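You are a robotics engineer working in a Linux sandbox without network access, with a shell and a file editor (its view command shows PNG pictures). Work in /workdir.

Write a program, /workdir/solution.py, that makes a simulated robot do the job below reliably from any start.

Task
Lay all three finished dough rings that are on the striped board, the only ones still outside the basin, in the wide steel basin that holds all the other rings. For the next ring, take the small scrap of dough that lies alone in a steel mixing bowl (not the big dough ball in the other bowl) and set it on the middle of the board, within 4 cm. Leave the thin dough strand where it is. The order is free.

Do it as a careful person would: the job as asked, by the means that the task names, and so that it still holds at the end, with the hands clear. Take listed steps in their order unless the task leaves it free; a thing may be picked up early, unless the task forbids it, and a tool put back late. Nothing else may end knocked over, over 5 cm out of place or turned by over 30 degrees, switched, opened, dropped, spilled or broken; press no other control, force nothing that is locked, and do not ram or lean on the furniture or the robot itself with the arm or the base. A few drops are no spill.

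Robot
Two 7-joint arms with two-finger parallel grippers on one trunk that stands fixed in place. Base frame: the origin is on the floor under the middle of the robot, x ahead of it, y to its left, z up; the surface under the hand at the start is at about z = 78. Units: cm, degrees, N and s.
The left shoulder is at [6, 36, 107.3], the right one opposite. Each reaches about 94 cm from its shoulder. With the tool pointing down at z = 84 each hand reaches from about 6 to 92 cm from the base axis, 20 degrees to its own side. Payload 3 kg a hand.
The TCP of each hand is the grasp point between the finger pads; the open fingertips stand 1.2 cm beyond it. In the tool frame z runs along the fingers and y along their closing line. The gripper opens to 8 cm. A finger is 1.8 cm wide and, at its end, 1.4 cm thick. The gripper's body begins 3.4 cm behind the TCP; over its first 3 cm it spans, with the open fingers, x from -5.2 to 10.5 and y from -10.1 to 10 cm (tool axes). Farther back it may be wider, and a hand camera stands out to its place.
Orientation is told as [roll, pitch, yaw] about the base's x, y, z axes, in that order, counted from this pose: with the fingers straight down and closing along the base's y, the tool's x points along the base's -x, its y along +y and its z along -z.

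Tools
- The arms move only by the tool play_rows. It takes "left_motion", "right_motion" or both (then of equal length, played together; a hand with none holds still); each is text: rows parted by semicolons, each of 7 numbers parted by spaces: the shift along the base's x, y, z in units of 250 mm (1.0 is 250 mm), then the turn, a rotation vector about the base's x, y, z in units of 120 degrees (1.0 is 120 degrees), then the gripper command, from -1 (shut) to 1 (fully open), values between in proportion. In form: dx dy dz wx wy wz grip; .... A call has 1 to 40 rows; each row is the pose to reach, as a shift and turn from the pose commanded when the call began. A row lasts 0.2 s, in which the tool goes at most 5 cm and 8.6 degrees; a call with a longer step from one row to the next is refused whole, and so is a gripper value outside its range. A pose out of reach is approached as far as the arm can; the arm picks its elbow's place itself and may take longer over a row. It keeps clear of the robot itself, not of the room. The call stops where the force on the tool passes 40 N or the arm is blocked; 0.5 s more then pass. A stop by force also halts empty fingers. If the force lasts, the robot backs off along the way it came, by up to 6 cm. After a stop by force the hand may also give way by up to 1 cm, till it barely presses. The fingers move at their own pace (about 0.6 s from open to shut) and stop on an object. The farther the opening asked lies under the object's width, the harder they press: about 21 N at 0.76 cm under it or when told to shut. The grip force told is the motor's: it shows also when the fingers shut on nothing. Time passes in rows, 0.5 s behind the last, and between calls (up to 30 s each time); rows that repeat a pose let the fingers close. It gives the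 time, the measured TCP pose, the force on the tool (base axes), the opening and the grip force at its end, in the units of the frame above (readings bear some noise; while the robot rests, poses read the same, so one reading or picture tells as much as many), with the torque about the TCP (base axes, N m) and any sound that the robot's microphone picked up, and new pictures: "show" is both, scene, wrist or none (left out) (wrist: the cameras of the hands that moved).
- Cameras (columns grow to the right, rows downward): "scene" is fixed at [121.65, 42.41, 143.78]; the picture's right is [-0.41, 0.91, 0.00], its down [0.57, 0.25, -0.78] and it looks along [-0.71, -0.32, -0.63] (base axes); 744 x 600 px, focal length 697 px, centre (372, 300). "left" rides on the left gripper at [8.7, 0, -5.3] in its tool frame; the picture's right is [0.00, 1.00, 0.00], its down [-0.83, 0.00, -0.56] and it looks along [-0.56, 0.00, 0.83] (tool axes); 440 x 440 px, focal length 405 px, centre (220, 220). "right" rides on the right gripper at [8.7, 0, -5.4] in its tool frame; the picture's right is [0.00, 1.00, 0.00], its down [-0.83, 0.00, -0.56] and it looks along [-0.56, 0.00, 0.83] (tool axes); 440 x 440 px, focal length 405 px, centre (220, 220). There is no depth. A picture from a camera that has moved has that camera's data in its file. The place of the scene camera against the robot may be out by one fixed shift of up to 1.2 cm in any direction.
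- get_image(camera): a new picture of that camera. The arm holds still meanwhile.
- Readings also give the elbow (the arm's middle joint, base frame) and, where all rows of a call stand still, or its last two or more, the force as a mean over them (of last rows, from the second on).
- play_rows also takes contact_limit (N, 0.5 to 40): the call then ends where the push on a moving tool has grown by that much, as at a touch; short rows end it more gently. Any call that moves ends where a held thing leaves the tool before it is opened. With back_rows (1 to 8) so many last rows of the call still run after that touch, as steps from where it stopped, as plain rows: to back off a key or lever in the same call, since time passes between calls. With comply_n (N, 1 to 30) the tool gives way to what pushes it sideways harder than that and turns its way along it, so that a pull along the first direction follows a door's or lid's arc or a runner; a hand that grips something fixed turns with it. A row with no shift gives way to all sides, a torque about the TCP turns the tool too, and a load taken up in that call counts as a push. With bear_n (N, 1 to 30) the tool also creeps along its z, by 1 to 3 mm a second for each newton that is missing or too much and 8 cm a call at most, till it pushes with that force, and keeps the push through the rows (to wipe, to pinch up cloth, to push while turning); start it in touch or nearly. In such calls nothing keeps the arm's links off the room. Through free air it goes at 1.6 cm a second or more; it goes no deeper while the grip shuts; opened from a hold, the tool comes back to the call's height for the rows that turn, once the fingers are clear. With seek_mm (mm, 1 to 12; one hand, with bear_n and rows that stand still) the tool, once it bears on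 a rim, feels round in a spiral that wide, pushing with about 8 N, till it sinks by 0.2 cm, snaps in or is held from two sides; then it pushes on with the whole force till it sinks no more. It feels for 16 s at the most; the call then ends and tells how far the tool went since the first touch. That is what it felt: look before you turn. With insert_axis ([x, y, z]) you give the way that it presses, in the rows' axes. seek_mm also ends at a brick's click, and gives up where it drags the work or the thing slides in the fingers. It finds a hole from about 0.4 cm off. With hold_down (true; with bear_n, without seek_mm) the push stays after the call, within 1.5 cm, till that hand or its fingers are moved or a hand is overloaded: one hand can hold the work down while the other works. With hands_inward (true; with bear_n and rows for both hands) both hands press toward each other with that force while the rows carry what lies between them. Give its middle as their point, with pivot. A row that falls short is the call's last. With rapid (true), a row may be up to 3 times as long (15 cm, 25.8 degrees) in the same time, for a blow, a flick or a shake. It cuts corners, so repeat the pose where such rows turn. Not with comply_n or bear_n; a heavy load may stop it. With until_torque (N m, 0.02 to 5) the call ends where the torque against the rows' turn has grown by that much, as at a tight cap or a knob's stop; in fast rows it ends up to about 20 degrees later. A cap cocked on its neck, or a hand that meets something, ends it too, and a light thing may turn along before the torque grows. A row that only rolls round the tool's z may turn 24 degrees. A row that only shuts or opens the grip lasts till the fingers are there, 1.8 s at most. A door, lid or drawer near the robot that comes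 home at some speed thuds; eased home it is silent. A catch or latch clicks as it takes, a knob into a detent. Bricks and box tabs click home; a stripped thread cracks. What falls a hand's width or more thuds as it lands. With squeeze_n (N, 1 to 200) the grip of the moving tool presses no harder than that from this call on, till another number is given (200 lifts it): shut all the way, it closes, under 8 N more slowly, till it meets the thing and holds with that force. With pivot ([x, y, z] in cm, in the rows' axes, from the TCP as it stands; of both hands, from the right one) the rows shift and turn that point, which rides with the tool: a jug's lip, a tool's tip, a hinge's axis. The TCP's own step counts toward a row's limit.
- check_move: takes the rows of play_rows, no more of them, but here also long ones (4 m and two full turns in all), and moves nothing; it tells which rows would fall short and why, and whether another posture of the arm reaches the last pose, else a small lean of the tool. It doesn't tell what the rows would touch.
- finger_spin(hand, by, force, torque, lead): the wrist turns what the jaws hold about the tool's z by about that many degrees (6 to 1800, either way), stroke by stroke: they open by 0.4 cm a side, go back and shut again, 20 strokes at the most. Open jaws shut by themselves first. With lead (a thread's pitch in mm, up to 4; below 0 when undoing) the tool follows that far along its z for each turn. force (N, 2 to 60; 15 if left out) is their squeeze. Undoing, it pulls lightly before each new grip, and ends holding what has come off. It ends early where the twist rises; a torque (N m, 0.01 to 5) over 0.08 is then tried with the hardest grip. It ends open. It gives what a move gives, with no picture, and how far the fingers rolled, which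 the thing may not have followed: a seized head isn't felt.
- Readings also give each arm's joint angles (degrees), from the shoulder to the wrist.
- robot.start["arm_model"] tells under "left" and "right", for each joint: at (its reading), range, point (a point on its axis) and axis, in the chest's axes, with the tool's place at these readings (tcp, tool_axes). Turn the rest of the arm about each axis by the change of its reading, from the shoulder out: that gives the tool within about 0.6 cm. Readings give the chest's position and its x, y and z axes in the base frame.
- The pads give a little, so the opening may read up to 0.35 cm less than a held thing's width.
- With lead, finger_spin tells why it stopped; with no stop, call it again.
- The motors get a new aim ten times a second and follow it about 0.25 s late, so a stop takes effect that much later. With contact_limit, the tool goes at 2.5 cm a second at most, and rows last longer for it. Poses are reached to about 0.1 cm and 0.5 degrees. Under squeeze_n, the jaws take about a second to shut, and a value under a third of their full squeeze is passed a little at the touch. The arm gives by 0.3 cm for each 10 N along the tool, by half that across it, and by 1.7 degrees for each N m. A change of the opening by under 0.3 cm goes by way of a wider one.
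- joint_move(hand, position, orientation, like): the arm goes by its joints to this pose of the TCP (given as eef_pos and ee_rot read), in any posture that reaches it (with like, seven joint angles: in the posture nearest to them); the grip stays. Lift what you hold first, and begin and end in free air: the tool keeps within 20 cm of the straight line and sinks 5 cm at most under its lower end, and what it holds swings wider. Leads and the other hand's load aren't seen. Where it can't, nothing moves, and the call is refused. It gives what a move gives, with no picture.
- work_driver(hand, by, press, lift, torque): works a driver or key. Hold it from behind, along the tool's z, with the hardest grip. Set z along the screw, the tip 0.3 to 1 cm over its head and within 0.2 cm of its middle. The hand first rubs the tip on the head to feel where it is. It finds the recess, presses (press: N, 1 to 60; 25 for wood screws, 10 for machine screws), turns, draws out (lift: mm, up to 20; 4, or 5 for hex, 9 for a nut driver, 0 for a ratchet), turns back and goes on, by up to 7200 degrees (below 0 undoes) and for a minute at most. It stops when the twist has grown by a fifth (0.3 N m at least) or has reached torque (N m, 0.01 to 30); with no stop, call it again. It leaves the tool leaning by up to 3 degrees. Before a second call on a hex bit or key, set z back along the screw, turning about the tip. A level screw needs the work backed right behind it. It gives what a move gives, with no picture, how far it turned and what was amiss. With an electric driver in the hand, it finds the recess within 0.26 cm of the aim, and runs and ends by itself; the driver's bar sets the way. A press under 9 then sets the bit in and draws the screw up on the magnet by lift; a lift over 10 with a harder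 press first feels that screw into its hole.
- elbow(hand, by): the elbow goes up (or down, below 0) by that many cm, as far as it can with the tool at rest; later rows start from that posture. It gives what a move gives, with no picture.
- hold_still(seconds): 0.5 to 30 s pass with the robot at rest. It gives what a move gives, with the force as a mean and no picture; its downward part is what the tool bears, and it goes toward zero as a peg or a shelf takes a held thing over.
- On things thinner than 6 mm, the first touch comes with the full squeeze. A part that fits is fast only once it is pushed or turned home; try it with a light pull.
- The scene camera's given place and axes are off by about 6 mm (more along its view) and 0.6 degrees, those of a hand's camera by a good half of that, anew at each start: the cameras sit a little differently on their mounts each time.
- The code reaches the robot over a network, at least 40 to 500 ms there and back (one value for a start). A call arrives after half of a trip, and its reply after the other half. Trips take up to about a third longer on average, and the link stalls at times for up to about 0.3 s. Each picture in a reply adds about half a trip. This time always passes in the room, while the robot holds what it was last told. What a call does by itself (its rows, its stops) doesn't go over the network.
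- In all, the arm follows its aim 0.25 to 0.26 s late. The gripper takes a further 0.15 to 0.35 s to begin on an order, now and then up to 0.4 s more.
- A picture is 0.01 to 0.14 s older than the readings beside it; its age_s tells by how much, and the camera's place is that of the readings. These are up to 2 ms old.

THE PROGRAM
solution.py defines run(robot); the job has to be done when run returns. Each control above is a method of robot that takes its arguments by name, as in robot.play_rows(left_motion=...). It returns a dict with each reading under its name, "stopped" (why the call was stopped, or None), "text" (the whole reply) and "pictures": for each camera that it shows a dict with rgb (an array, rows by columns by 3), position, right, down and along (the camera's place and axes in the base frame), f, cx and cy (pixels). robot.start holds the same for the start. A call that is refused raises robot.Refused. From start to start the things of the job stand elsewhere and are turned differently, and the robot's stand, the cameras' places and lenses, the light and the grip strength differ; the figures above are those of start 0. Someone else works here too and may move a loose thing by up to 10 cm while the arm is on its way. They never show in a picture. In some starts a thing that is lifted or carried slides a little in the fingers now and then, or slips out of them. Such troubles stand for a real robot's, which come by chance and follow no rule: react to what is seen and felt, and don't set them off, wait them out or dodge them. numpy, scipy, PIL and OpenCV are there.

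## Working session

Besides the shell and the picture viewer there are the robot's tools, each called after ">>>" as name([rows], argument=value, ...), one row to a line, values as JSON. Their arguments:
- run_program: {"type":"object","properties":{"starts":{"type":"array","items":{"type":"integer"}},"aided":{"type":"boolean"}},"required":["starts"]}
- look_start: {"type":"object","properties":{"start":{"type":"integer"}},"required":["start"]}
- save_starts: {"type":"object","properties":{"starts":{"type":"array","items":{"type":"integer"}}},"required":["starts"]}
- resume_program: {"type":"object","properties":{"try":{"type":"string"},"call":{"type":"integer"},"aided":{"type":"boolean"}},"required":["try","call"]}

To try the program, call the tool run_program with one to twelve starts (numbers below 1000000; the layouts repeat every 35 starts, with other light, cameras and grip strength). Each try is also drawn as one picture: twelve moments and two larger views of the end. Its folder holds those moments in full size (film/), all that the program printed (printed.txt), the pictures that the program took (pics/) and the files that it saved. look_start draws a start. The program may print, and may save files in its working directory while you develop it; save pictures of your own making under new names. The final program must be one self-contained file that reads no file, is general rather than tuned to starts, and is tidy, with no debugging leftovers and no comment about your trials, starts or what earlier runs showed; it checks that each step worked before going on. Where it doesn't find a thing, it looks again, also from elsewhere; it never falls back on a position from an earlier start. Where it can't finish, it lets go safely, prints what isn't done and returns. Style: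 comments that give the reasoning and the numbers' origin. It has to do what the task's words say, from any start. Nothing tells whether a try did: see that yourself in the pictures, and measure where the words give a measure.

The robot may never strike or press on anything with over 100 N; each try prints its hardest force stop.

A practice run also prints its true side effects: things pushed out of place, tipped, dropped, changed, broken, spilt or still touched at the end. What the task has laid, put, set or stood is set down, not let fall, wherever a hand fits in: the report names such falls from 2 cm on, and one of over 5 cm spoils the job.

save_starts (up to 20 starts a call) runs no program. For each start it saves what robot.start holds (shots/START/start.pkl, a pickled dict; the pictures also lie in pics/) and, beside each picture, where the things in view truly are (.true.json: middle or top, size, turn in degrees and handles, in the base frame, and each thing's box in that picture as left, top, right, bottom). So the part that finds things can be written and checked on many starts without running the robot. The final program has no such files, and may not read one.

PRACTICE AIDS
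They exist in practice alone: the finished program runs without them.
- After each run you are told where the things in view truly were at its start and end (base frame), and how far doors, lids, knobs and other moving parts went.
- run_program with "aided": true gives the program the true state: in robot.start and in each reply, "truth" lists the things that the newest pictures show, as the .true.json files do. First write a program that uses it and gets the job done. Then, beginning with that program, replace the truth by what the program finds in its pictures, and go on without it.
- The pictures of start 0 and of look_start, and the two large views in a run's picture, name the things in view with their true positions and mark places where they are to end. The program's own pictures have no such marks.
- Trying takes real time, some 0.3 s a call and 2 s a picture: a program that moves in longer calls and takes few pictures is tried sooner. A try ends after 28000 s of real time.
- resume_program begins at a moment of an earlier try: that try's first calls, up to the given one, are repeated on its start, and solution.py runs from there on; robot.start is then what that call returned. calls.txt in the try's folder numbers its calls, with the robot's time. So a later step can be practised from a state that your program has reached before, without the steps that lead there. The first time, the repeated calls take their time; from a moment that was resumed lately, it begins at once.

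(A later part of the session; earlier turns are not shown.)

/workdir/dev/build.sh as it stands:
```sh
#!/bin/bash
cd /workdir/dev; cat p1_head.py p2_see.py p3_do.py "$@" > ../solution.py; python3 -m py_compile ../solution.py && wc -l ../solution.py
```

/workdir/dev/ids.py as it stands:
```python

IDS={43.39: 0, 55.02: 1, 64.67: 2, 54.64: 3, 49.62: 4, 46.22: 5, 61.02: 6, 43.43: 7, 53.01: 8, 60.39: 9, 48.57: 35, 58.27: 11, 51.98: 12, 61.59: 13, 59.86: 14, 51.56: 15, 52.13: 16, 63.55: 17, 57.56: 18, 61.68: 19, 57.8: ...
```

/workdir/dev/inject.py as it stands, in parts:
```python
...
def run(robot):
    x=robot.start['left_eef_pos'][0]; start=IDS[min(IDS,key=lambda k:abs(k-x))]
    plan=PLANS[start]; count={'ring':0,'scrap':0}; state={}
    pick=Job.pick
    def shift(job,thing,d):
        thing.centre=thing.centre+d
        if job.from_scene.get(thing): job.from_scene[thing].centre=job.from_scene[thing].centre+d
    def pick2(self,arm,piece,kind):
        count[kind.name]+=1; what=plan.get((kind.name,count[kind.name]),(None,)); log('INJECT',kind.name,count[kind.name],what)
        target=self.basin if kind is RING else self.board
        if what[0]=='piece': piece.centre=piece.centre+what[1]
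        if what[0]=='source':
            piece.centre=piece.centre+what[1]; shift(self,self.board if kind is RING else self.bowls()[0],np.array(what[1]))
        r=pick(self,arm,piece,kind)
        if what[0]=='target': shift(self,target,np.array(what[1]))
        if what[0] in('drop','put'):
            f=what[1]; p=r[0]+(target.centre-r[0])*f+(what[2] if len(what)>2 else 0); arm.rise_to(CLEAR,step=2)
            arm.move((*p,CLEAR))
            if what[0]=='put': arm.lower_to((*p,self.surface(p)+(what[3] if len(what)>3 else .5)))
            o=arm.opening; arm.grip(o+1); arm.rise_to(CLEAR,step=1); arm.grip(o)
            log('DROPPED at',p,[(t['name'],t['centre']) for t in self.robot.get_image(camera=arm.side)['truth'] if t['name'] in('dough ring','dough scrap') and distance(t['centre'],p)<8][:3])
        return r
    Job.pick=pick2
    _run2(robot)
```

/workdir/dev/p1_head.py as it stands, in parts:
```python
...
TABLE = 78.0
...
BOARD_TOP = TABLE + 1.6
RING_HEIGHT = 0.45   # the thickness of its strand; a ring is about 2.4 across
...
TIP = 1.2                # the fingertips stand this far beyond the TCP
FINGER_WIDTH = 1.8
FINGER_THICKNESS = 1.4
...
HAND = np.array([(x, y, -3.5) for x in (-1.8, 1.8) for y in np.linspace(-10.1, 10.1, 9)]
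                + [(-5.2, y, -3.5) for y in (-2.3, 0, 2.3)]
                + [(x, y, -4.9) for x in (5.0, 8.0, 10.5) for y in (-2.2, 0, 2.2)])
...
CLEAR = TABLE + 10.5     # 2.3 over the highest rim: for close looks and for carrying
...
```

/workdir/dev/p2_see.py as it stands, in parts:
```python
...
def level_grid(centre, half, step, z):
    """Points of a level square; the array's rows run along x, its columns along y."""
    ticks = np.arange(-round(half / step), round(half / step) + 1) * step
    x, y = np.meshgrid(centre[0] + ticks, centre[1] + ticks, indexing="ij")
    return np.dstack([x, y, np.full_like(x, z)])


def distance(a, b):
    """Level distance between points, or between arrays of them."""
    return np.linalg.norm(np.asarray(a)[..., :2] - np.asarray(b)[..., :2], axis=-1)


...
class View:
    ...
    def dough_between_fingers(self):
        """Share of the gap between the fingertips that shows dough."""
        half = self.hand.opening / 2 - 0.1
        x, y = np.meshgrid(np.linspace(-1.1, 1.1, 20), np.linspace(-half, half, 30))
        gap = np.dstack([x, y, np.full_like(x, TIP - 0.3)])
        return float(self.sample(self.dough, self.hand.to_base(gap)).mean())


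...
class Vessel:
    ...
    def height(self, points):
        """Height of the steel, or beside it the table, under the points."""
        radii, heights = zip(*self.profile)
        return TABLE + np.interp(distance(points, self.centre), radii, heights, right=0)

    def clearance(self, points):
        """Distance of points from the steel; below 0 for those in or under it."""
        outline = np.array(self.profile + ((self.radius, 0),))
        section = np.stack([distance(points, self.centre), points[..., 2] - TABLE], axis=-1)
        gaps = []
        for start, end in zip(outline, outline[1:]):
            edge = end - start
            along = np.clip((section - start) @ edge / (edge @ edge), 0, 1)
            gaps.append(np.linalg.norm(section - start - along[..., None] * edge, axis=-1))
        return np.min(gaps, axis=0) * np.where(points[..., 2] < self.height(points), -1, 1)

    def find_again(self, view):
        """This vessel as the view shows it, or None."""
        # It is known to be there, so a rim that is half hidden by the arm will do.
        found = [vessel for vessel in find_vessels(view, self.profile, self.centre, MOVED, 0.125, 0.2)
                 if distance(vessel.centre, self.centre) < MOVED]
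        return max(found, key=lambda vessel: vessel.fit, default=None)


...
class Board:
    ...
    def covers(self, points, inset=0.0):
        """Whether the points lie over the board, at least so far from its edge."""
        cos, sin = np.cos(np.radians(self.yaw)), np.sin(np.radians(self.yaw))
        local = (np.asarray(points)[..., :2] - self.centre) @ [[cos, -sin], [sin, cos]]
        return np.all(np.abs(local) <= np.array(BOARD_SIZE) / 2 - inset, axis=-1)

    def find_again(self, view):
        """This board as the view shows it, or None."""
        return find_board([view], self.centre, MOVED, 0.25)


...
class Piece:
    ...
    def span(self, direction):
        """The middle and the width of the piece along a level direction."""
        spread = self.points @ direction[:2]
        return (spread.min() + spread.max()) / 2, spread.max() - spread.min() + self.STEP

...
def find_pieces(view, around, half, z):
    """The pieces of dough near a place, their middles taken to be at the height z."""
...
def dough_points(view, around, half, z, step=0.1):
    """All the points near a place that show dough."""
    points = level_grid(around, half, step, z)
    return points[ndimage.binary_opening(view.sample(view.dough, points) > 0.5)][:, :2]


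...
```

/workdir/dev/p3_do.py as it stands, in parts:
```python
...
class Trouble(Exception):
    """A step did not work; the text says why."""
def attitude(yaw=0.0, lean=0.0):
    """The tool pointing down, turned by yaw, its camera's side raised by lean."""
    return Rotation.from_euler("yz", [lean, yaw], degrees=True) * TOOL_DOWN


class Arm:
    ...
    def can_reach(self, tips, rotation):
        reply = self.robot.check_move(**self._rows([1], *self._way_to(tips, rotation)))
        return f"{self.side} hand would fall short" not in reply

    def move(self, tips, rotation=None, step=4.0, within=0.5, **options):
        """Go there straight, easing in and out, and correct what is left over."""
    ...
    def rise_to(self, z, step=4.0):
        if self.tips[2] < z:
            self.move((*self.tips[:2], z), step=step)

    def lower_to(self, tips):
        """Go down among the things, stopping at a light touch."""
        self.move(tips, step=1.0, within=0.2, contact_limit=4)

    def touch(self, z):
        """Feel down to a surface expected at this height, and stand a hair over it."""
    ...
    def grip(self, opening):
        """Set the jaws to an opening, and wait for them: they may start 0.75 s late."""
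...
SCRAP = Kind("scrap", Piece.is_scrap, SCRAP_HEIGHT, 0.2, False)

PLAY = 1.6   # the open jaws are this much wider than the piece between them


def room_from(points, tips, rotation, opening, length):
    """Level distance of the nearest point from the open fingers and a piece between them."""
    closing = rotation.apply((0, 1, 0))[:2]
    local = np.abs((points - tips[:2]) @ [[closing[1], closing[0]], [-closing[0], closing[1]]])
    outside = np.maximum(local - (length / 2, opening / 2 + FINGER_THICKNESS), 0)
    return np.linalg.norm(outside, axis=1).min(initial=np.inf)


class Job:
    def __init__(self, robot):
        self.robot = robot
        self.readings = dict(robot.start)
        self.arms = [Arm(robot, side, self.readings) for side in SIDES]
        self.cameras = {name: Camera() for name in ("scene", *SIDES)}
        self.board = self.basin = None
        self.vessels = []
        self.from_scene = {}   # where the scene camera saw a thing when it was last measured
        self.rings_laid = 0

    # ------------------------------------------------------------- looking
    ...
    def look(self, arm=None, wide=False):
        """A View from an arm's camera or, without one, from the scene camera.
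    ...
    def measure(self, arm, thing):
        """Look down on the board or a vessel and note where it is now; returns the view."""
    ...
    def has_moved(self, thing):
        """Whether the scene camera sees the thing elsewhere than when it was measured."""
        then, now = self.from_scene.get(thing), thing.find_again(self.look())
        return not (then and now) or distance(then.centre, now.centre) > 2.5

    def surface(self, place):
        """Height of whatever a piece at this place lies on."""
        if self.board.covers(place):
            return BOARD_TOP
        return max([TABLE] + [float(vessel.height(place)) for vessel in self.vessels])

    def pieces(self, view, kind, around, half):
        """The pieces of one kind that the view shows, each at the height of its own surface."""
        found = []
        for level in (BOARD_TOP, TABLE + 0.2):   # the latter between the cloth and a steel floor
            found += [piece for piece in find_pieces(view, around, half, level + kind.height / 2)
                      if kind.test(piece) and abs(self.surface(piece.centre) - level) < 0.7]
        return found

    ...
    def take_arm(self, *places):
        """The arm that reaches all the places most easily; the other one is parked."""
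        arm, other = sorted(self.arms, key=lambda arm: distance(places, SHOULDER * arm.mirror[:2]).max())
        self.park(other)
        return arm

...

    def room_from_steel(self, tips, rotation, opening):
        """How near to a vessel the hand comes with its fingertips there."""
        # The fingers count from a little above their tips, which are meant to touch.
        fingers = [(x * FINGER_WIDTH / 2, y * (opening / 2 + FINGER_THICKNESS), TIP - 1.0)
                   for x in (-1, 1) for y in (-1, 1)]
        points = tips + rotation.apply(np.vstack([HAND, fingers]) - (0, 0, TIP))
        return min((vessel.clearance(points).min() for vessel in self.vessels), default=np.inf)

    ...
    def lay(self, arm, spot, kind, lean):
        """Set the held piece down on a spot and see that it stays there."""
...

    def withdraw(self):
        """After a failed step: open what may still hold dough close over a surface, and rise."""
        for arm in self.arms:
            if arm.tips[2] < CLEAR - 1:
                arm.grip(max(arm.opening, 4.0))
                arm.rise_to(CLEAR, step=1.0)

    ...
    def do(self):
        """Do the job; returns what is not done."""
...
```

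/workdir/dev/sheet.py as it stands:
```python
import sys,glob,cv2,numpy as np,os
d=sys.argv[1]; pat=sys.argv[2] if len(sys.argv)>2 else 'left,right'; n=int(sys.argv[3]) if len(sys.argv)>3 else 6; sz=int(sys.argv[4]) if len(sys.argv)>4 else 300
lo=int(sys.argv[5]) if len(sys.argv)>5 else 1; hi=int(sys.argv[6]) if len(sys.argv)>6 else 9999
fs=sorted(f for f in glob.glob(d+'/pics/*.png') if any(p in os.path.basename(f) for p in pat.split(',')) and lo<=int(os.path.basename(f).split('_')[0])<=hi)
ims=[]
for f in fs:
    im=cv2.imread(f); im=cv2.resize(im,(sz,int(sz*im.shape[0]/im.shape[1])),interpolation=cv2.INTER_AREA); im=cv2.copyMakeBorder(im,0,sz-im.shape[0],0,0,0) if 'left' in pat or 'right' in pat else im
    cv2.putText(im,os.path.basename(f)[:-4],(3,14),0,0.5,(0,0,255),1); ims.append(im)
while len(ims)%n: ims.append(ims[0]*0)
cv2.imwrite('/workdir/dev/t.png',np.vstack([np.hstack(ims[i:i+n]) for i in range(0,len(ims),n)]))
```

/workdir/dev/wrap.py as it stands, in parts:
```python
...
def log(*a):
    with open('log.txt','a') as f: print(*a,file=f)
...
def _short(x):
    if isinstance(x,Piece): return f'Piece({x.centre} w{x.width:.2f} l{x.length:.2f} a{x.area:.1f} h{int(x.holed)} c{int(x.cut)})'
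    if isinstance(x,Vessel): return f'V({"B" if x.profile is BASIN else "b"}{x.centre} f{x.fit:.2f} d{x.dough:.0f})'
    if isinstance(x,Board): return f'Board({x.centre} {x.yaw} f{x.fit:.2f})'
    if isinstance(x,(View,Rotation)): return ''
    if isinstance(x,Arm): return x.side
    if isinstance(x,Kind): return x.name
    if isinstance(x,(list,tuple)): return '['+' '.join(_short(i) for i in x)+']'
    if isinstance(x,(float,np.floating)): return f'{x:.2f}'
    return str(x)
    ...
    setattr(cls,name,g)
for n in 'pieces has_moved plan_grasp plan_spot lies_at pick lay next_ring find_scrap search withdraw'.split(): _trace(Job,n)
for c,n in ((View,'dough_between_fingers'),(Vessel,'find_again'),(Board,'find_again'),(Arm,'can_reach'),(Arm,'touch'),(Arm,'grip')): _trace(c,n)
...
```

View /workdir/dev/t.png

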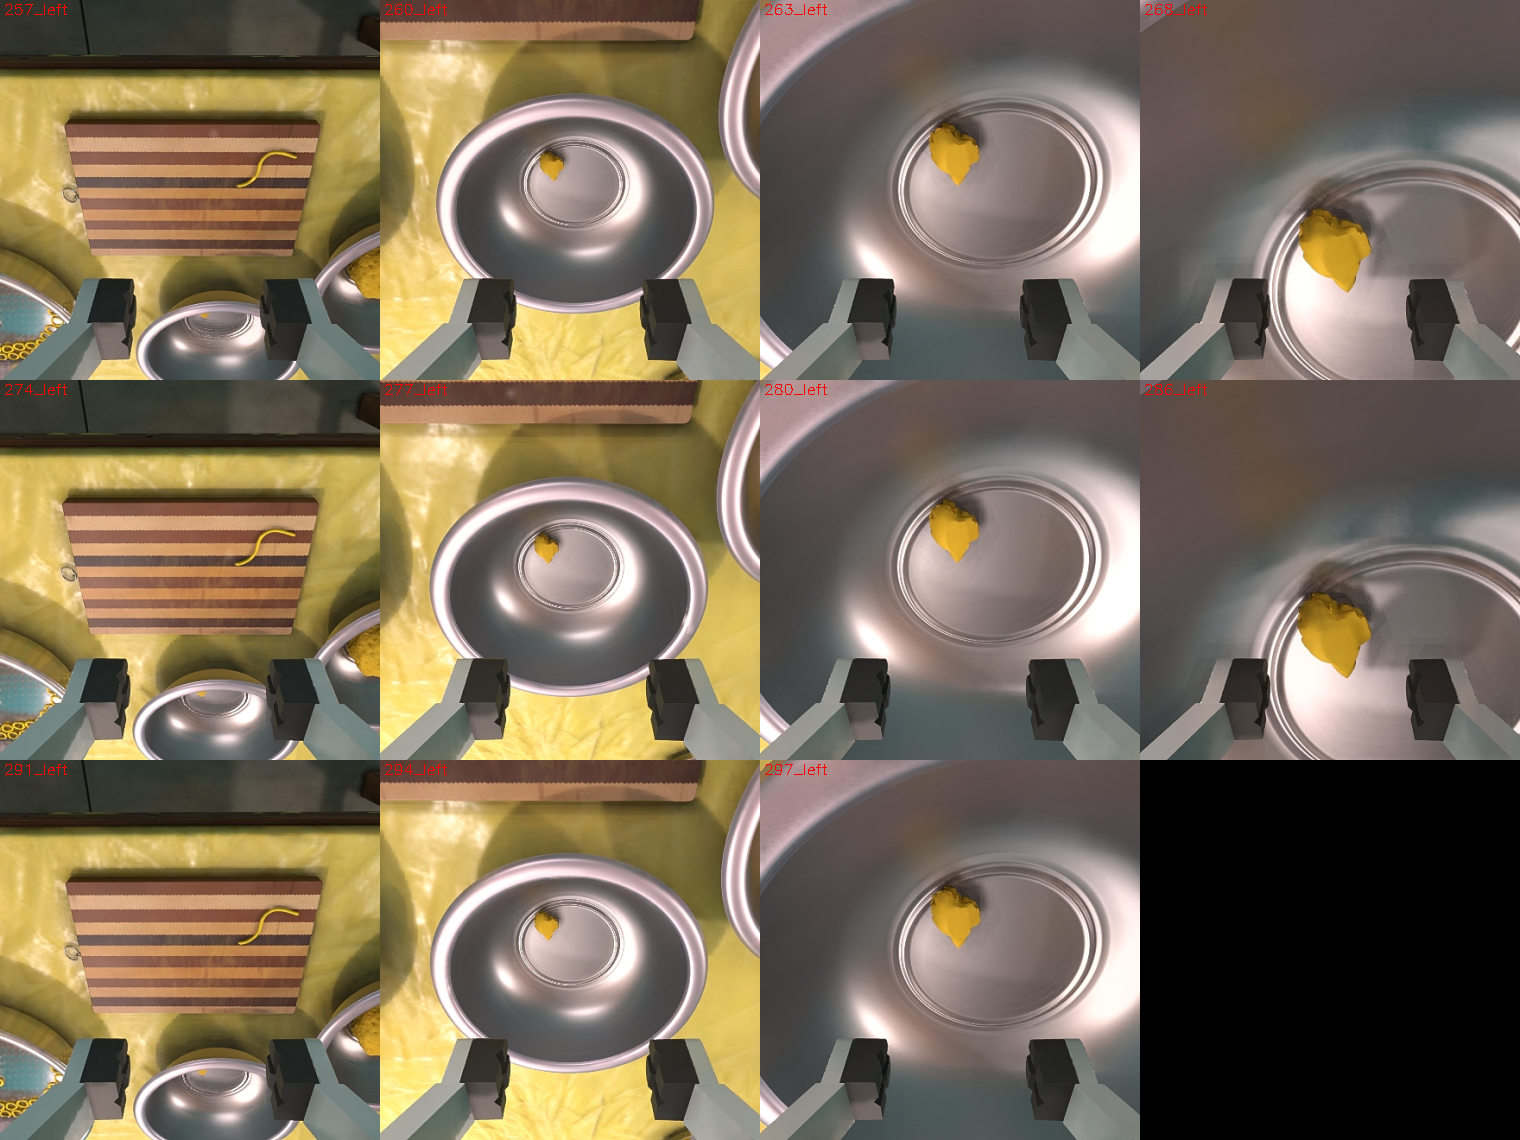

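```bash
cd /workdir; python3 dev/sheet.py runs/012_start3 left 4 380 313 330; cp dev/t.png dev/a.png; grep -n -v -E "^[0-9]+ (l|r) t|image|find_again|can_reach" runs/012_start2/log.txt | sed -n '/INJECT scrap 1/,$p' | cut -c1-220 | head -90
```

```text
262:INJECT scrap 1 ('drop', 0.8)
265:  pieces [ scrap [71.56 17.98] 6] -> [Piece([71.39 18.06] w2.60 l3.73 a6.7 h0 c0)]
267:  plan_grasp [left  Piece([71.39 18.06] w2.60 l3.73 a6.7 h0 c0) scrap] -> [-70 0]
269:  grip [4.31] -> None
273:  pieces [ scrap [71.39 18.06] 6] -> [Piece([71.29 17.82] w2.45 l4.35 a7.3 h0 c0)]
277:  touch [78.40] -> None
280:  grip [2.34] -> None
283:  dough_between_fingers [] -> 0.97
284:  lies_at [ [71.29 17.82] scrap] -> False
285:  pick [left Piece([71.56 17.98] w2.62 l3.62 a6.6 h0 c0) scrap] -> [[71.29 17.82] 0]
289:  grip [3.34] -> None
291:  grip [2.34] -> None
293:DROPPED at [49.33 13.83] [('dough scrap', [49.2, 14.1, 80.4])]
297:  has_moved [Board([43.83 12.83] 90 f0.85)] -> False
299:  plan_spot [ left Board([43.83 12.83] 90 f0.85) scrap 0] -> [43.83 12.83]
305:  touch [79.60] -> None
307:  dough_between_fingers [] -> 0.00
308:  lay [left [43.83 12.83] scrap 0] RAISED Trouble('the scrap slipped out on the way')
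310:  grip [4.00] -> None
312:  withdraw [] -> None
318:  pieces [ scrap [43.83 12.71] 16] -> [Piece([49.38 13.94] w2.96 l3.87 a8.2 h0 c0)]
319:  find_scrap [] -> Piece([49.38 13.94] w2.96 l3.87 a8.2 h0 c0)
320:INJECT scrap 2 (None,)
323:  pieces [ scrap [49.38 13.94] 6] -> [Piece([49.19 14.02] w2.70 l3.74 a7.0 h0 c0)]
325:  plan_grasp [left  Piece([49.19 14.02] w2.70 l3.74 a7.0 h0 c0) scrap] -> [-40 0]
327:  grip [4.41] -> None
331:  pieces [ scrap [49.19 14.02] 6] -> [Piece([49.14 14.03] w2.62 l4.24 a7.5 h0 c0)]
335:  touch [79.60] -> None
342:  grip [2.60] -> None
345:  dough_between_fingers [] -> 0.82
346:  lies_at [ [49.14 14.03] scrap] -> False
347:  pick [left Piece([49.38 13.94] w2.96 l3.87 a8.2 h0 c0) scrap] -> [[49.14 14.03] 0]
352:  has_moved [Board([43.83 12.71] 90 f0.84)] -> False
354:  plan_spot [ left Board([43.83 12.71] 90 f0.84) scrap 0] -> [41.83 12.71]
361:  touch [79.60] -> None
363:  dough_between_fingers [] -> 0.00
364:  lay [left [41.83 12.71] scrap 0] RAISED Trouble('the scrap slipped out on the way')
366:  grip [4.00] -> None
368:  withdraw [] -> None
374:  pieces [ scrap [43.83 12.83] 16] -> [Piece([45.73  9.9 ] w2.38 l3.68 a6.4 h0 c0)]
375:  find_scrap [] -> Piece([45.73  9.9 ] w2.38 l3.68 a6.4 h0 c0)
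376:INJECT scrap 3 (None,)
379:  pieces [ scrap [45.73  9.9 ] 6] -> [Piece([45.56 10.04] w2.42 l3.47 a6.3 h0 c0)]
381:  plan_grasp [left  Piece([45.56 10.04] w2.42 l3.47 a6.3 h0 c0) scrap] -> [-10 0]
383:  grip [4.11] -> None
387:  pieces [ scrap [45.56 10.04] 6] -> [Piece([45.65 10.03] w2.34 l4.01 a6.8 h0 c0)]
392:  touch [79.60] -> None
398:  grip [2.14] -> None
401:  dough_between_fingers [] -> 0.00
402:  pick [left Piece([45.73  9.9 ] w2.38 l3.68 a6.4 h0 c0) scrap] RAISED Trouble('the scrap did not come up with the hand')
404:  grip [4.00] -> None
406:  withdraw [] -> None
412:  pieces [ scrap [43.83 12.83] 16] -> [Piece([45.73 10.02] w2.29 l3.67 a6.3 h0 c0)]
413:  find_scrap [] -> Piece([45.73 10.02] w2.29 l3.67 a6.3 h0 c0)
414:INJECT scrap 4 (None,)
417:  pieces [ scrap [45.73 10.02] 6] -> [Piece([45.49 10.16] w2.37 l3.53 a6.2 h0 c0)]
419:  plan_grasp [left  Piece([45.49 10.16] w2.37 l3.53 a6.2 h0 c0) scrap] -> [-20 0]
421:  grip [3.97] -> None
425:  pieces [ scrap [45.49 10.16] 6] -> [Piece([45.57 10.1 ] w2.10 l4.04 a6.2 h0 c0)]
433:  touch [79.60] -> None
436:  grip [1.97] -> None
439:  dough_between_fingers [] -> 0.00
440:  pick [left Piece([45.73 10.02] w2.29 l3.67 a6.3 h0 c0) scrap] RAISED Trouble('the scrap did not come up with the hand')
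442:  grip [4.00] -> None
444:  withdraw [] -> None
450:  pieces [ scrap [43.83 12.83] 16] -> [Piece([45.68 10.07] w2.35 l3.72 a6.4 h0 c0)]
451:  find_scrap [] -> Piece([45.68 10.07] w2.35 l3.72 a6.4 h0 c0)
452:INJECT scrap 5 (None,)
455:  pieces [ scrap [45.68 10.07] 6] -> [Piece([45.48 10.18] w2.42 l3.50 a6.3 h0 c0)]
457:  plan_grasp [left  Piece([45.48 10.18] w2.42 l3.50 a6.3 h0 c0) scrap] -> [-20 0]
459:  grip [4.02] -> None
463:  pieces [ scrap [45.48 10.18] 6] -> [Piece([45.58 10.1 ] w2.15 l3.98 a6.3 h0 c0)]
467:  touch [79.60] -> None
470:  grip [1.97] -> None
473:  dough_between_fingers [] -> 0.00
474:  pick [left Piece([45.68 10.07] w2.35 l3.72 a6.4 h0 c0) scrap] RAISED Trouble('the scrap did not come up with the hand')
476:  grip [4.00] -> None
478:  withdraw [] -> None
484:  pieces [ scrap [43.83 12.71] 16] -> [Piece([45.7  10.03] w2.38 l3.67 a6.4 h0 c0)]
485:  find_scrap [] -> Piece([45.7  10.03] w2.38 l3.67 a6.4 h0 c0)
486:INJECT scrap 6 (None,)
489:  pieces [ scrap [45.7  10.03] 6] -> [Piece([45.49 10.16] w2.37 l3.47 a6.2 h0 c0)]
491:  plan_grasp [left  Piece([45.49 10.16] w2.37 l3.47 a6.2 h0 c0) scrap] -> [-10 0]
493:  grip [4.07] -> None
497:  pieces [ scrap [45.49 10.16] 6] -> [Piece([45.6  10.16] w2.33 l4.02 a6.8 h0 c0)]
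505:  touch [79.60] -> None
508:  grip [2.14] -> None
511:  dough_between_fingers [] -> 0.00
512:  pick [left Piece([45.7  10.03] w2.38 l3.67 a6.4 h0 c0) scrap] RAISED Trouble('the scrap did not come up with the hand')
514:  grip [4.00] -> None
```

View /workdir/dev/a.png

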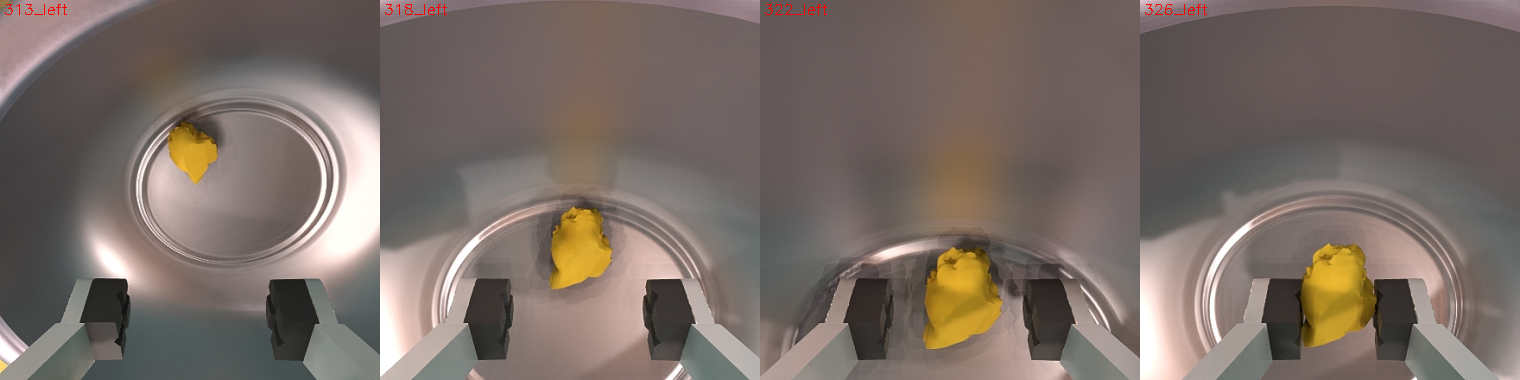

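```bash
cd /workdir; python3 - <<'E'
import re,glob
fs=sorted(f for f in glob.glob('runs/012_start2/pics/*.png') if 'scene' not in f and '/000_' not in f)
k=-1
for i,l in enumerate(open('runs/012_start2/log.txt'),1):
    if re.match(r'\d+ image (left|right)',l):
        k+=1
        if 262<i<480: print(i,fs[k].split('/')[-1],end='; ')
E
sed -n '332,365p;388,402p' runs/012_start2/log.txt | cut -c1-170
```

```text
264 183_left.png; 272 188_left.png; 278 193_left.png; 282 196_left.png; 292 201_left.png; 298 205_left.png; 306 211_left.png; 314 216_left.png; 322 219_left.png; 330 224_left.png; 336 229_left.png; 344 236_left.png; 353 240_left.png; 362 247_left.png; 370 252_left.png; 378 255_left.png; 386 260_left.png; 393 265_left.png; 400 272_left.png; 408 276_left.png; 416 279_left.png; 424 284_left.png; 434 292_left.png; 438 296_left.png; 446 300_left.png; 454 303_left.png; 462 308_left.png; 468 312_left.png; 472 315_left.png; 196 l t 336.9 rows 1 at [49.1, 13.97, 83.19] [-0.1, -0.1, -39.9] F [0.0, 0.1, -0.1] op 4.43 0.0 
197 l t 341.1 rows 23 at [49.16, 14.29, 80.84] [-0.1, -0.1, -39.8] F [0.8, -0.3, 0.9] op 4.43 0.3 STOP stopped in row 18 (left hand): the force on the tool changed by as 
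198 l t 341.9 rows 1 at [49.15, 14.24, 80.94] [-0.1, -0.1, -39.9] F [-0.3, -0.2, 0.2] op 4.43 0.2 
  touch [79.60] -> None
199 image left
200 l t 343.3 rows 2 at [48.95, 13.91, 80.94] [-0.1, -0.1, -39.9] F [-0.8, 0.3, -0.3] op 4.43 0.0 
201 l t 344.3 rows 2 at [49.11, 14.21, 80.93] [-0.1, -0.1, -39.8] F [0.1, 0.2, -0.2] op 4.43 0.1 
202 l t 345.3 rows 2 at [48.98, 13.93, 80.93] [-0.1, -0.1, -40.4] F [-0.3, 0.4, 0.1] op 4.43 0.1 
203 l t 346.4 rows 2 at [49.05, 14.12, 80.92] [-0.1, -0.1, -39.8] F [-0.4, -0.6, 0.2] op 4.43 0.0 
204 l t 348.0 rows 3 at [49.05, 14.12, 80.92] [-0.1, -0.1, -39.8] F [0.7, 0.2, -0.2] op 2.62 0.3 
  grip [2.60] -> None
205 l t 350.8 rows 11 at [49.04, 14.15, 84.37] [-0.1, -0.1, -39.8] F [-1.4, -0.7, -0.1] op 2.62 0.3 
206 image left
  dough_between_fingers [] -> 0.82
  lies_at [ [49.14 14.03] scrap] -> False
  pick [left Piece([49.38 13.94] w2.96 l3.87 a8.2 h0 c0) scrap] -> [[49.14 14.03] 0]
207 l t 352.6 rows 4 at [49.14, 14.13, 89.63] [-0.1, -0.1, -39.8] F [-0.1, -0.5, -0.3] op 2.62 0.3 
208 l t 354.8 rows 8 at [43.87, 12.82, 89.58] [0.1, -0.1, -0.1] F [0.2, -0.4, -0.3] op 2.62 0.4 
209 image scene
  find_again [] -> Board([42.96 12.96] 90 f0.81)
  has_moved [Board([43.83 12.71] 90 f0.84)] -> False
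210 image left
  plan_spot [ left Board([43.83 12.71] 90 f0.84) scrap 0] -> [41.83 12.71]
211 l t 356.8 rows 1 at [41.6, 12.62, 89.86] [0.1, -0.1, -0.2] F [0.5, -0.1, 0.2] op 2.62 0.0 
212 l t 360.9 rows 12 at [41.88, 12.7, 82.17] [0.1, 0.0, 0.3] F [-0.8, -0.2, -0.1] op 2.62 0.0 
213 l t 363.5 rows 16 at [42.0, 12.64, 80.85] [0.1, 0.0, 0.3] F [-0.3, 0.5, 0.2] op 2.62 0.0 STOP stopped in row 10 (left hand): the force on the tool changed by as much 
214 l t 364.3 rows 1 at [41.91, 12.66, 80.83] [0.1, 0.0, 0.3] F [-0.2, 0.6, 0.3] op 2.62 0.0 
215 l t 365.1 rows 1 at [41.92, 12.66, 80.83] [0.1, 0.0, 0.3] F [-0.5, -0.4, 0.9] op 2.62 0.0 
216 l t 366.0 rows 1 at [41.91, 12.68, 80.92] [0.1, 0.0, 0.3] F [0.2, -0.2, -0.7] op 2.62 0.2 
  touch [79.60] -> None
217 image left
  dough_between_fingers [] -> 0.00
  lay [left [41.83 12.71] scrap 0] RAISED Trouble('the scrap slipped out on the way')
218 l t 367.8 rows 3 at [41.91, 12.68, 80.92] [0.1, 0.0, 0.3] F [-0.4, 0.8, 0.2] op 4.02 0.2 
230 l t 386.3 rows 2 at [45.64, 9.99, 83.05] [-0.3, -0.2, -9.8] F [-0.1, 0.2, 0.7] op 4.1 0.0 
231 l t 390.2 rows 22 at [45.61, 10.21, 80.84] [-0.2, -0.2, -9.8] F [0.1, -0.4, 0.8] op 4.09 0.1 STOP stopped in row 17 (left hand): the force on the tool changed by as m
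232 l t 391.1 rows 1 at [45.76, 10.27, 80.85] [-0.3, -0.3, -9.8] F [-0.1, -0.6, 0.3] op 4.1 0.1 
233 l t 391.9 rows 1 at [45.76, 10.25, 80.95] [-0.3, -0.3, -9.8] F [0.0, -0.7, -0.2] op 4.1 0.2 
  touch [79.60] -> None
234 image left
235 l t 393.3 rows 2 at [45.62, 10.0, 80.93] [-0.3, -0.3, -9.8] F [0.1, -0.5, -0.2] op 4.1 0.1 
236 l t 394.1 rows 1 at [45.76, 9.92, 80.95] [-0.3, -0.3, -9.8] F [-0.6, 0.1, 0.8] op 4.1 0.1 
237 l t 395.0 rows 1 at [45.74, 10.04, 80.93] [-0.3, -0.3, -9.8] F [-0.6, -0.1, 0.1] op 4.1 0.0 
238 l t 396.6 rows 3 at [45.74, 10.04, 80.93] [-0.3, -0.3, -10.3] F [-0.3, 0.0, -0.3] op 2.12 0.0 
  grip [2.14] -> None
239 l t 399.4 rows 11 at [45.64, 10.0, 84.34] [-0.3, -0.3, -10.3] F [-0.9, 0.6, 0.4] op 2.12 0.1 
240 image left
  dough_between_fingers [] -> 0.00
  pick [left Piece([45.73  9.9 ] w2.38 l3.68 a6.4 h0 c0) scrap] RAISED Trouble('the scrap did not come up with the hand')
```

```bash
cd /workdir; python3 - <<'E'
import cv2,numpy as np
ims=[]
for n in (193,196,229,236,240,247,265,272,292,296,312,315):
    im=cv2.imread(f'runs/012_start2/pics/{n}_left.png')
    if n not in (240,): im=im[190:440,95:345]
    im=cv2.resize(im,(375,375),interpolation=cv2.INTER_CUBIC); cv2.putText(im,str(n),(3,14),0,.5,(0,0,255),1); ims.append(im)
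cv2.imwrite('dev/t.png',np.vstack([np.hstack(ims[i:i+4]) for i in (0,4,8)]))
E
```

```text
(no output)
```

View /workdir/dev/t.png

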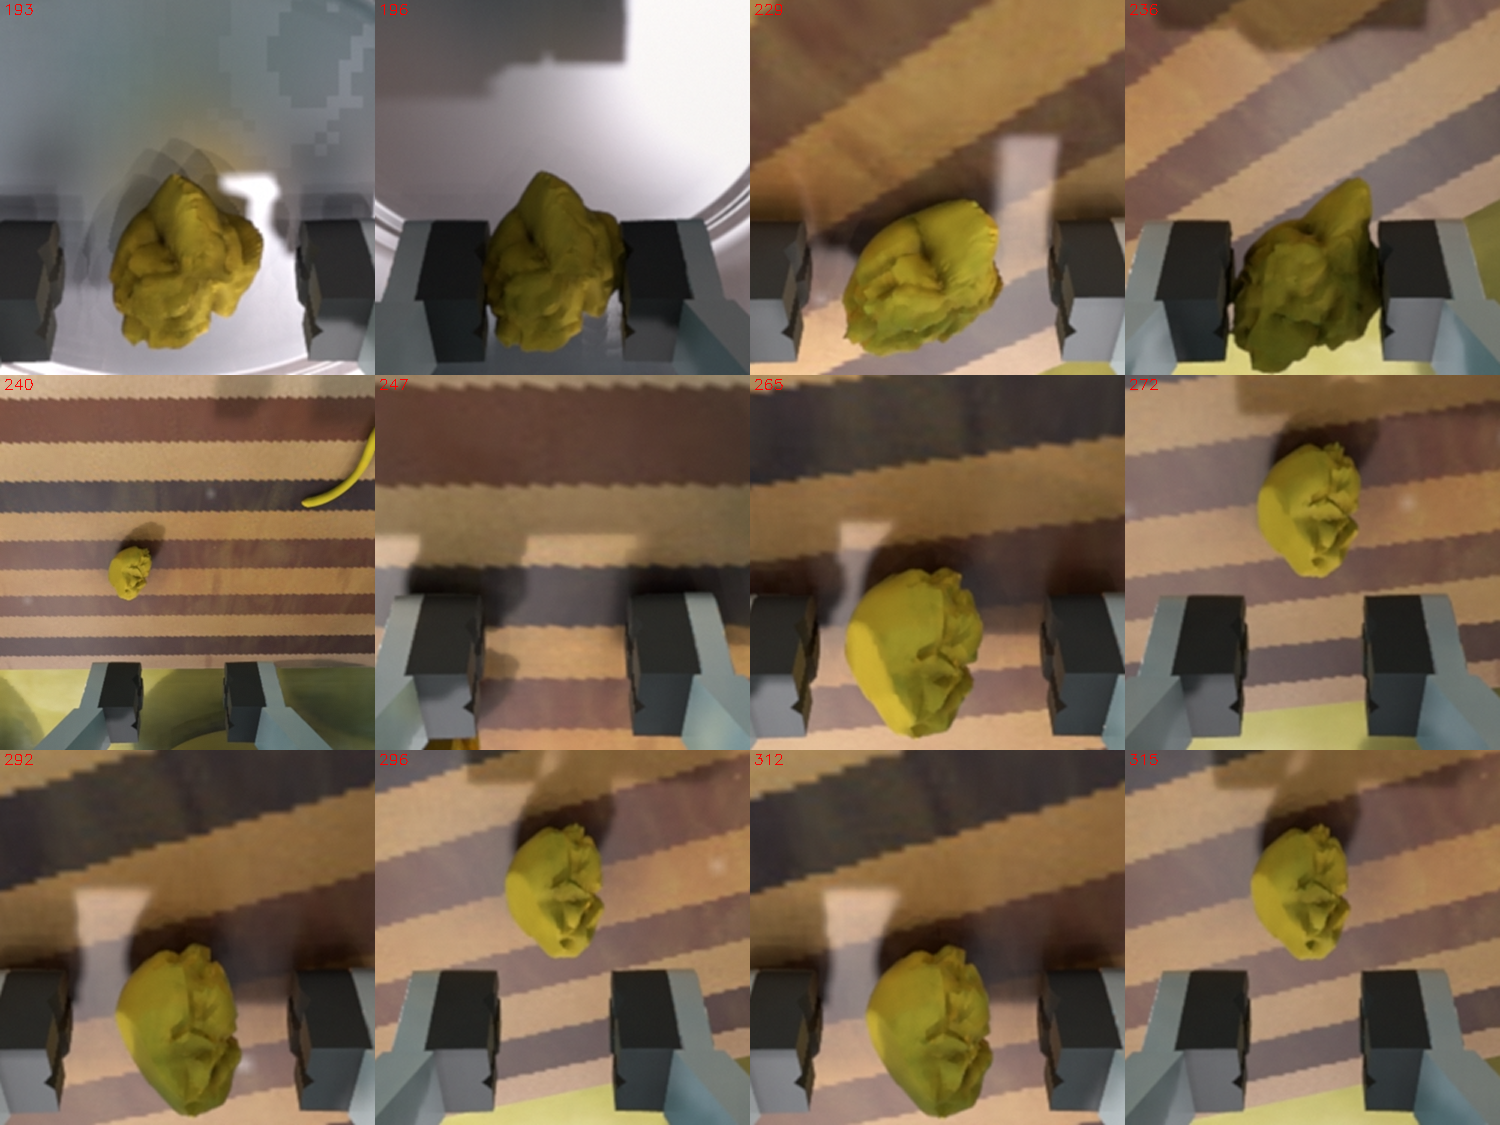

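```bash
cd /workdir/dev; cp p2_see.py p2_see_v1.txt; cp p3_do.py p3_do_v1.txt; python3 - <<'E'
s=open('p2_see.py').read()
old=s[s.index('    def clearance(self, points):'):s.index('    def find_again(self, view):\n        """This vessel')]
new='''    def clearance(self, points):
        """Distance of points from the steel; below 0 by their depth for those in or under it."""
        outline = np.array(self.profile + ((self.radius, 0),))
        section = np.stack([distance(points, self.centre), points[..., 2] - TABLE], axis=-1)
        gaps = []
        for start, end in zip(outline, outline[1:]):
            edge = end - start
            along = np.clip((section - start) @ edge / (edge @ edge), 0, 1)
            gaps.append(np.linalg.norm(section - start - along[..., None] * edge, axis=-1))
        # The last edge, from the rim down to the table, is no way out for a hand inside.
        return np.where(points[..., 2] < self.height(points), -np.min(gaps[:-1], axis=0), np.min(gaps, axis=0))

'''
s=s.replace(old,new); open('p2_see.py','w').write(s)

s=open('p3_do.py').read()
def rep(a,b):
    global s
    assert s.count(a)==1,(s.count(a),a)
    s=s.replace(a,b)
rep('''    def lower_to(self, tips):''','''    def back_off(self, length):
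        """Draw back gently along the fingers, which keeps what they left in the camera's view."""
        self.move(self.tips - self.rotation.apply((0, 0, length)), step=0.5)

    def lower_to(self, tips):''')
rep('''PLAY = 1.6   # the open jaws are this much wider than the piece between them
''','''PLAY = 1.6   # the open jaws are this much wider than the piece between them


@dataclass(eq=False)
class Stance:
    """How the hand stands on a surface to take or leave a piece."""
    place: np.ndarray
    surface: float
    yaw: float
    lean: float

    @property
    def rotation(self):
        return attitude(self.yaw, self.lean)

    def tips(self, over=0.0):
        """Where the fingertips are when their lowest edge is this far over the surface."""
        return np.array([*self.place, self.surface + over + FINGER_WIDTH / 2 * np.sin(np.radians(self.lean))])
''')
rep('''        self.rings_laid = 0
''','''        self.tried = []        # the grasps made since a piece was last laid
        self.rings_laid = 0
''')
a=s.index('    def room_from_steel(self'); b=s.index('    def withdraw(self):')
s=s[:a]+'''    def stance(self, place, yaw, lean):
        return Stance(place, self.surface(place), yaw, lean)

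    def room_from_steel(self, stance, opening):
        """How near to a vessel the hand comes in a stance."""
        # The fingers count from a little above their tips, which are meant to touch.
        fingers = [(x * FINGER_WIDTH / 2, y * (opening / 2 + FINGER_THICKNESS), TIP - 1.0)
                   for x in (-1, 1) for y in (-1, 1)]
        points = stance.tips() + stance.rotation.apply(np.vstack([HAND, fingers]) - (0, 0, TIP))
        return min((vessel.clearance(points).min() for vessel in self.vessels), default=np.inf)

    def plan_grasp(self, arm, view, piece, kind):
        """The stance that grips the piece best with room for the hand."""
        z = self.surface(piece.centre)
        # The fingers must miss other dough and, from the cloth, the edge of the board.
        others = dough_points(view, piece.centre, 6, z + RING_HEIGHT / 2)
        others = others[distance(others, piece.centre) > piece.length / 2 + 0.3]
        if z < BOARD_TOP:
            around = level_grid(piece.centre, 6, 0.25, z)[..., :2]
            others = np.vstack([others, around[self.board.covers(around)]])
        options = []
        for yaw in range(-170, 171, 10):
            across, width = (piece.span(axis)[1] for axis in attitude(yaw).apply(np.eye(3)[:2]))
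            askew = (piece.length - width if kind.lengthwise
                     else (piece.length - across + width - piece.width) / 2)
            # Leaning lets the hand reach a piece that lies near a vessel's wall.
            for lean in (0, 15, 30):
                stance = self.stance(piece.centre, yaw, lean)
                steel = self.room_from_steel(stance, width + PLAY)
                dough = room_from(others, stance, width + PLAY, FINGER_WIDTH)
                repeats = sum(distance(old.place, piece.centre) < 2 and abs(old.yaw - yaw) < 25
                              and old.lean == lean for old in self.tried)
                # The hand only just fits in the bowl, closer than its wall is known.
                # The costs are weighed against a centimetre of unwanted width.
                if steel > -0.6:
                    cost = (askew + 0.001 * abs(yaw) + 0.02 * lean + 3 * max(0.5 - dough, 0)
                            + 0.2 * max(1.5 - steel, 0) + 4 * max(-0.25 - steel, 0) + 0.4 * repeats)
                    options.append((cost, stance))
        for _, stance in sorted(options, key=lambda option: option[0])[:20]:
            if arm.can_reach(stance.tips(), stance.rotation):
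                return stance
        raise Trouble(f"the hand has no room to grip the {kind.name}")

    def plan_spot(self, view, arm, target, lean):
        """The stance on the free spot nearest to the middle of the basin or the board."""
        # The board's middle is asked for within 4 cm; in the basin any spot will do.
        radius = 2.0 if target is self.board else 7.0
        spots = level_grid(target.centre, radius, 0.5, 0)[..., :2].reshape(-1, 2)
        spots = spots[distance(spots, target.centre) <= radius]
        others = dough_points(view, target.centre, radius + 4, self.surface(target.centre) + RING_HEIGHT / 2)
        opening = arm.opening + PLAY

        def cost(stance):
            room = min(self.room_from_steel(stance, opening), room_from(others, stance, opening, 3.5))
            return 20 * max(0.6 - room, 0) + distance(stance.place, target.centre)

        return min((self.stance(spot, 0, lean) for spot in spots), key=cost)

    # ------------------------------------------------------------ handling
    def confirm(self, view, piece, kind, within):
        """The piece as a nearer view shows it; it must still be where it was."""
        found = [other for other in self.pieces(view, kind, piece.centre, 6)
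                 if distance(other.centre, piece.centre) < within]
        if not found:
            raise Trouble(f"the {kind.name} is not where it was seen")
        return min(found, key=lambda other: distance(other.centre, piece.centre))

    def lies_at(self, view, stance, kind):
        """Whether a view from a few centimetres off shows dough lying at a stance's place."""
        points = dough_points(view, stance.place, 1.3, stance.surface + kind.height / 2)
        return len(points) * 0.1 ** 2 > 1.2   # a ring covers about twice that

    def pick(self, arm, piece, kind):
        """Grip a piece and lift it; returns the stance that it was taken in."""
        arm.rise_to(CLEAR)
        arm.move((*piece.centre, CLEAR), attitude())
        view = self.look(arm)
        piece = self.confirm(view, piece, kind, within=2.0)
        stance = self.plan_grasp(arm, view, piece, kind)
        # A lump that lies on its side looks wider than it is: each new try closes farther.
        squeeze = kind.squeeze + 0.1 * min(len(self.tried), 3)
        self.tried.append(stance)
        closing = stance.rotation.apply((0, 1, 0))
        arm.grip(piece.span(closing)[1] + PLAY)
        arm.move((*stance.place, CLEAR), stance.rotation)

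        # A last look from just over it, so that no fingertip lands on dough that was moved.
        arm.lower_to(stance.tips(over=kind.height + 1.3))
        stance.place = self.confirm(self.look(arm), piece, kind, within=1.2).centre
        arm.lower_to(stance.tips(over=kind.height + 0.5))
        arm.touch(stance.tips()[2])

        # Between the pads its width is measured to about a millimetre. The scrap's
        # far end may leave the picture here, which doesn't alter its width.
        found = find_pieces(self.look(arm), arm.tips, 4, stance.surface + kind.height / 2)
        found = [other for other in found if distance(other.centre, arm.tips) < 1.0]
        if not found:
            raise Trouble(f"the {kind.name} is not between the fingers")
        middle, width = max(found, key=lambda other: other.area).span(closing)
        arm.move(arm.tips + closing * (middle - arm.tips @ closing), step=0.2, within=0.1)
        arm.grip(width - squeeze)

        # From here the camera sees past what the fingers hold to where it lay.
        arm.back_off(kind.height + 3.0)
        view = self.look(arm)
        if view.dough_between_fingers() < 0.15 or self.lies_at(view, stance, kind):
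            raise Trouble(f"the {kind.name} did not come up with the hand")
        return stance

    def carry(self, arm, target, lean):
        """Bring the held piece over the basin or the board; returns the stance to lay it in."""
        # It is carried just over the rims, so that a slip is no long fall.
        arm.rise_to(CLEAR, step=2.0)
        arm.move((*target.centre, CLEAR), attitude())
        if self.has_moved(target):
            self.measure(arm, target)
            arm.move((*target.centre, CLEAR), attitude())
        return self.plan_spot(self.look(arm), arm, target, lean)

    def set_down(self, arm, stance):
        """Lower the held piece till it rests on the surface."""
        arm.rise_to(CLEAR, step=2.0)
        arm.move((*stance.place, CLEAR), stance.rotation)
        arm.lower_to(stance.tips(over=1.2))
        # It was gripped with the fingertips down on its surface, so it rests on
        # this one when they touch.
        arm.touch(stance.tips()[2])

    def let_go(self, arm, stance, kind):
        """Release the piece that was set down and see that it stays there."""
        if self.look(arm).dough_between_fingers() < 0.12:
            raise Trouble(f"the {kind.name} slipped out on the way")
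        for _ in range(2):
            arm.grip(arm.opening + PLAY)
            arm.back_off(kind.height + 2.5)
            if self.lies_at(self.look(arm), stance, kind):
                return
            # It clings to a finger: down again, to wipe it off on the surface.
            arm.lower_to(stance.tips(over=1.2))
            arm.touch(stance.tips()[2])
            arm.move(arm.tips + (-FINGER_WIDTH / 2, 0, 0), step=0.2, within=0.2)
        raise Trouble(f"the {kind.name} did not stay where it was put")

    def transfer(self, piece, kind, target):
        """Take a piece to the basin or the board."""
        arm = self.take_arm(piece.centre, target.centre)
        origin = self.pick(arm, piece, kind)
        try:
            stance = self.carry(arm, target, origin.lean)
            self.set_down(arm, stance)
        except Trouble:
            # Rather than let it fall, put it back where it came from.
            self.set_down(arm, origin)
            self.let_go(arm, origin, kind)
            raise
        self.let_go(arm, stance, kind)
        self.tried = []

'''+s[b:]
a=s.index('def room_from(points'); b=s.index('class Job:')
s=s[:a]+'''def room_from(points, stance, opening, length):
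    """Level distance of the nearest point from the open fingers and a piece between them."""
    closing = stance.rotation.apply((0, 1, 0))[:2]
    local = np.abs((points - stance.place) @ [[closing[1], closing[0]], [-closing[0], closing[1]]])
    outside = np.maximum(local - (length / 2, opening / 2 + FINGER_THICKNESS), 0)
    return np.linalg.norm(outside, axis=1).min(initial=np.inf)


'''+s[b:]
open('p3_do.py','w').write(s)

s=open('wrap.py').read()
s=s.replace("pick lay next_ring","pick set_down let_go next_ring").replace("    if isinstance(x,Kind): return x.name","    if isinstance(x,Kind): return x.name\n    if isinstance(x,Stance): return f'St({x.place} y{x.yaw} l{x.lean})'")
open('wrap.py','w').write(s)
s=open('inject.py').read()
s=s.replace("p=r[0]+(target.centre-r[0])*f","p=r.place+(target.centre-r.place)*f")
s=s.replace("    Job.pick=pick2\n","""    Job.pick=pick2
    if plan.get('norings'): Job.lay_a_ring=lambda self: True
    if 'squeeze' in plan: object.__setattr__(SCRAP,'squeeze',plan['squeeze'])
""")
open('inject.py','w').write(s)
E
cat > plans.py <<'E'
PLANS={1:{'norings':1,'squeeze':.35},2:{'norings':1,'squeeze':.5},3:{'norings':1,'squeeze':.8},4:{'norings':1,'squeeze':1.2}}
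E
./build.sh wrap.py ids.py plans.py inject.py; cat summ.py
```

```text
1007 ../solution.py
import sys,glob,re
for d in sorted(glob.glob(f'/workdir/runs/{sys.argv[1]}_start*'),key=lambda d:int(d.split('start')[1])):
    out=[]
    for l in open(d+'/log.txt'):
        l=l.strip()
        if 'RAISED' in l: out.append('\n   !!'+l[:20]+'..'+l[l.index('RAISED'):]+'\n')
        elif l.startswith('plan_grasp'): out.append('| y'+l.split('->')[1].strip())
        elif re.match(r'grip \[[12]',l): out.append('g'+l[6:10])
        elif l.startswith('dough_between'): out.append('b'+l.split('->')[1].strip())
        elif l.startswith('has_moved') and 'True' in l: out.append('MOVED')
        elif l.startswith('search'): out.append('SEARCH')
        elif l.startswith('pieces [ ring') and ' 24]' in l: out.append('n%d'%l.count('Piece('))
        elif 'STOP' in l and 'the force on the tool changed' not in l: out.append('\n   '+l+'\n')
        elif l.startswith('DROPPED') or (l.startswith('INJECT') and 'None' not in l): out.append('\n   '+l+'\n')
        elif l.startswith('Traceback'): out.append('CRASH')
    print(d.split('/')[-1],*out)
```

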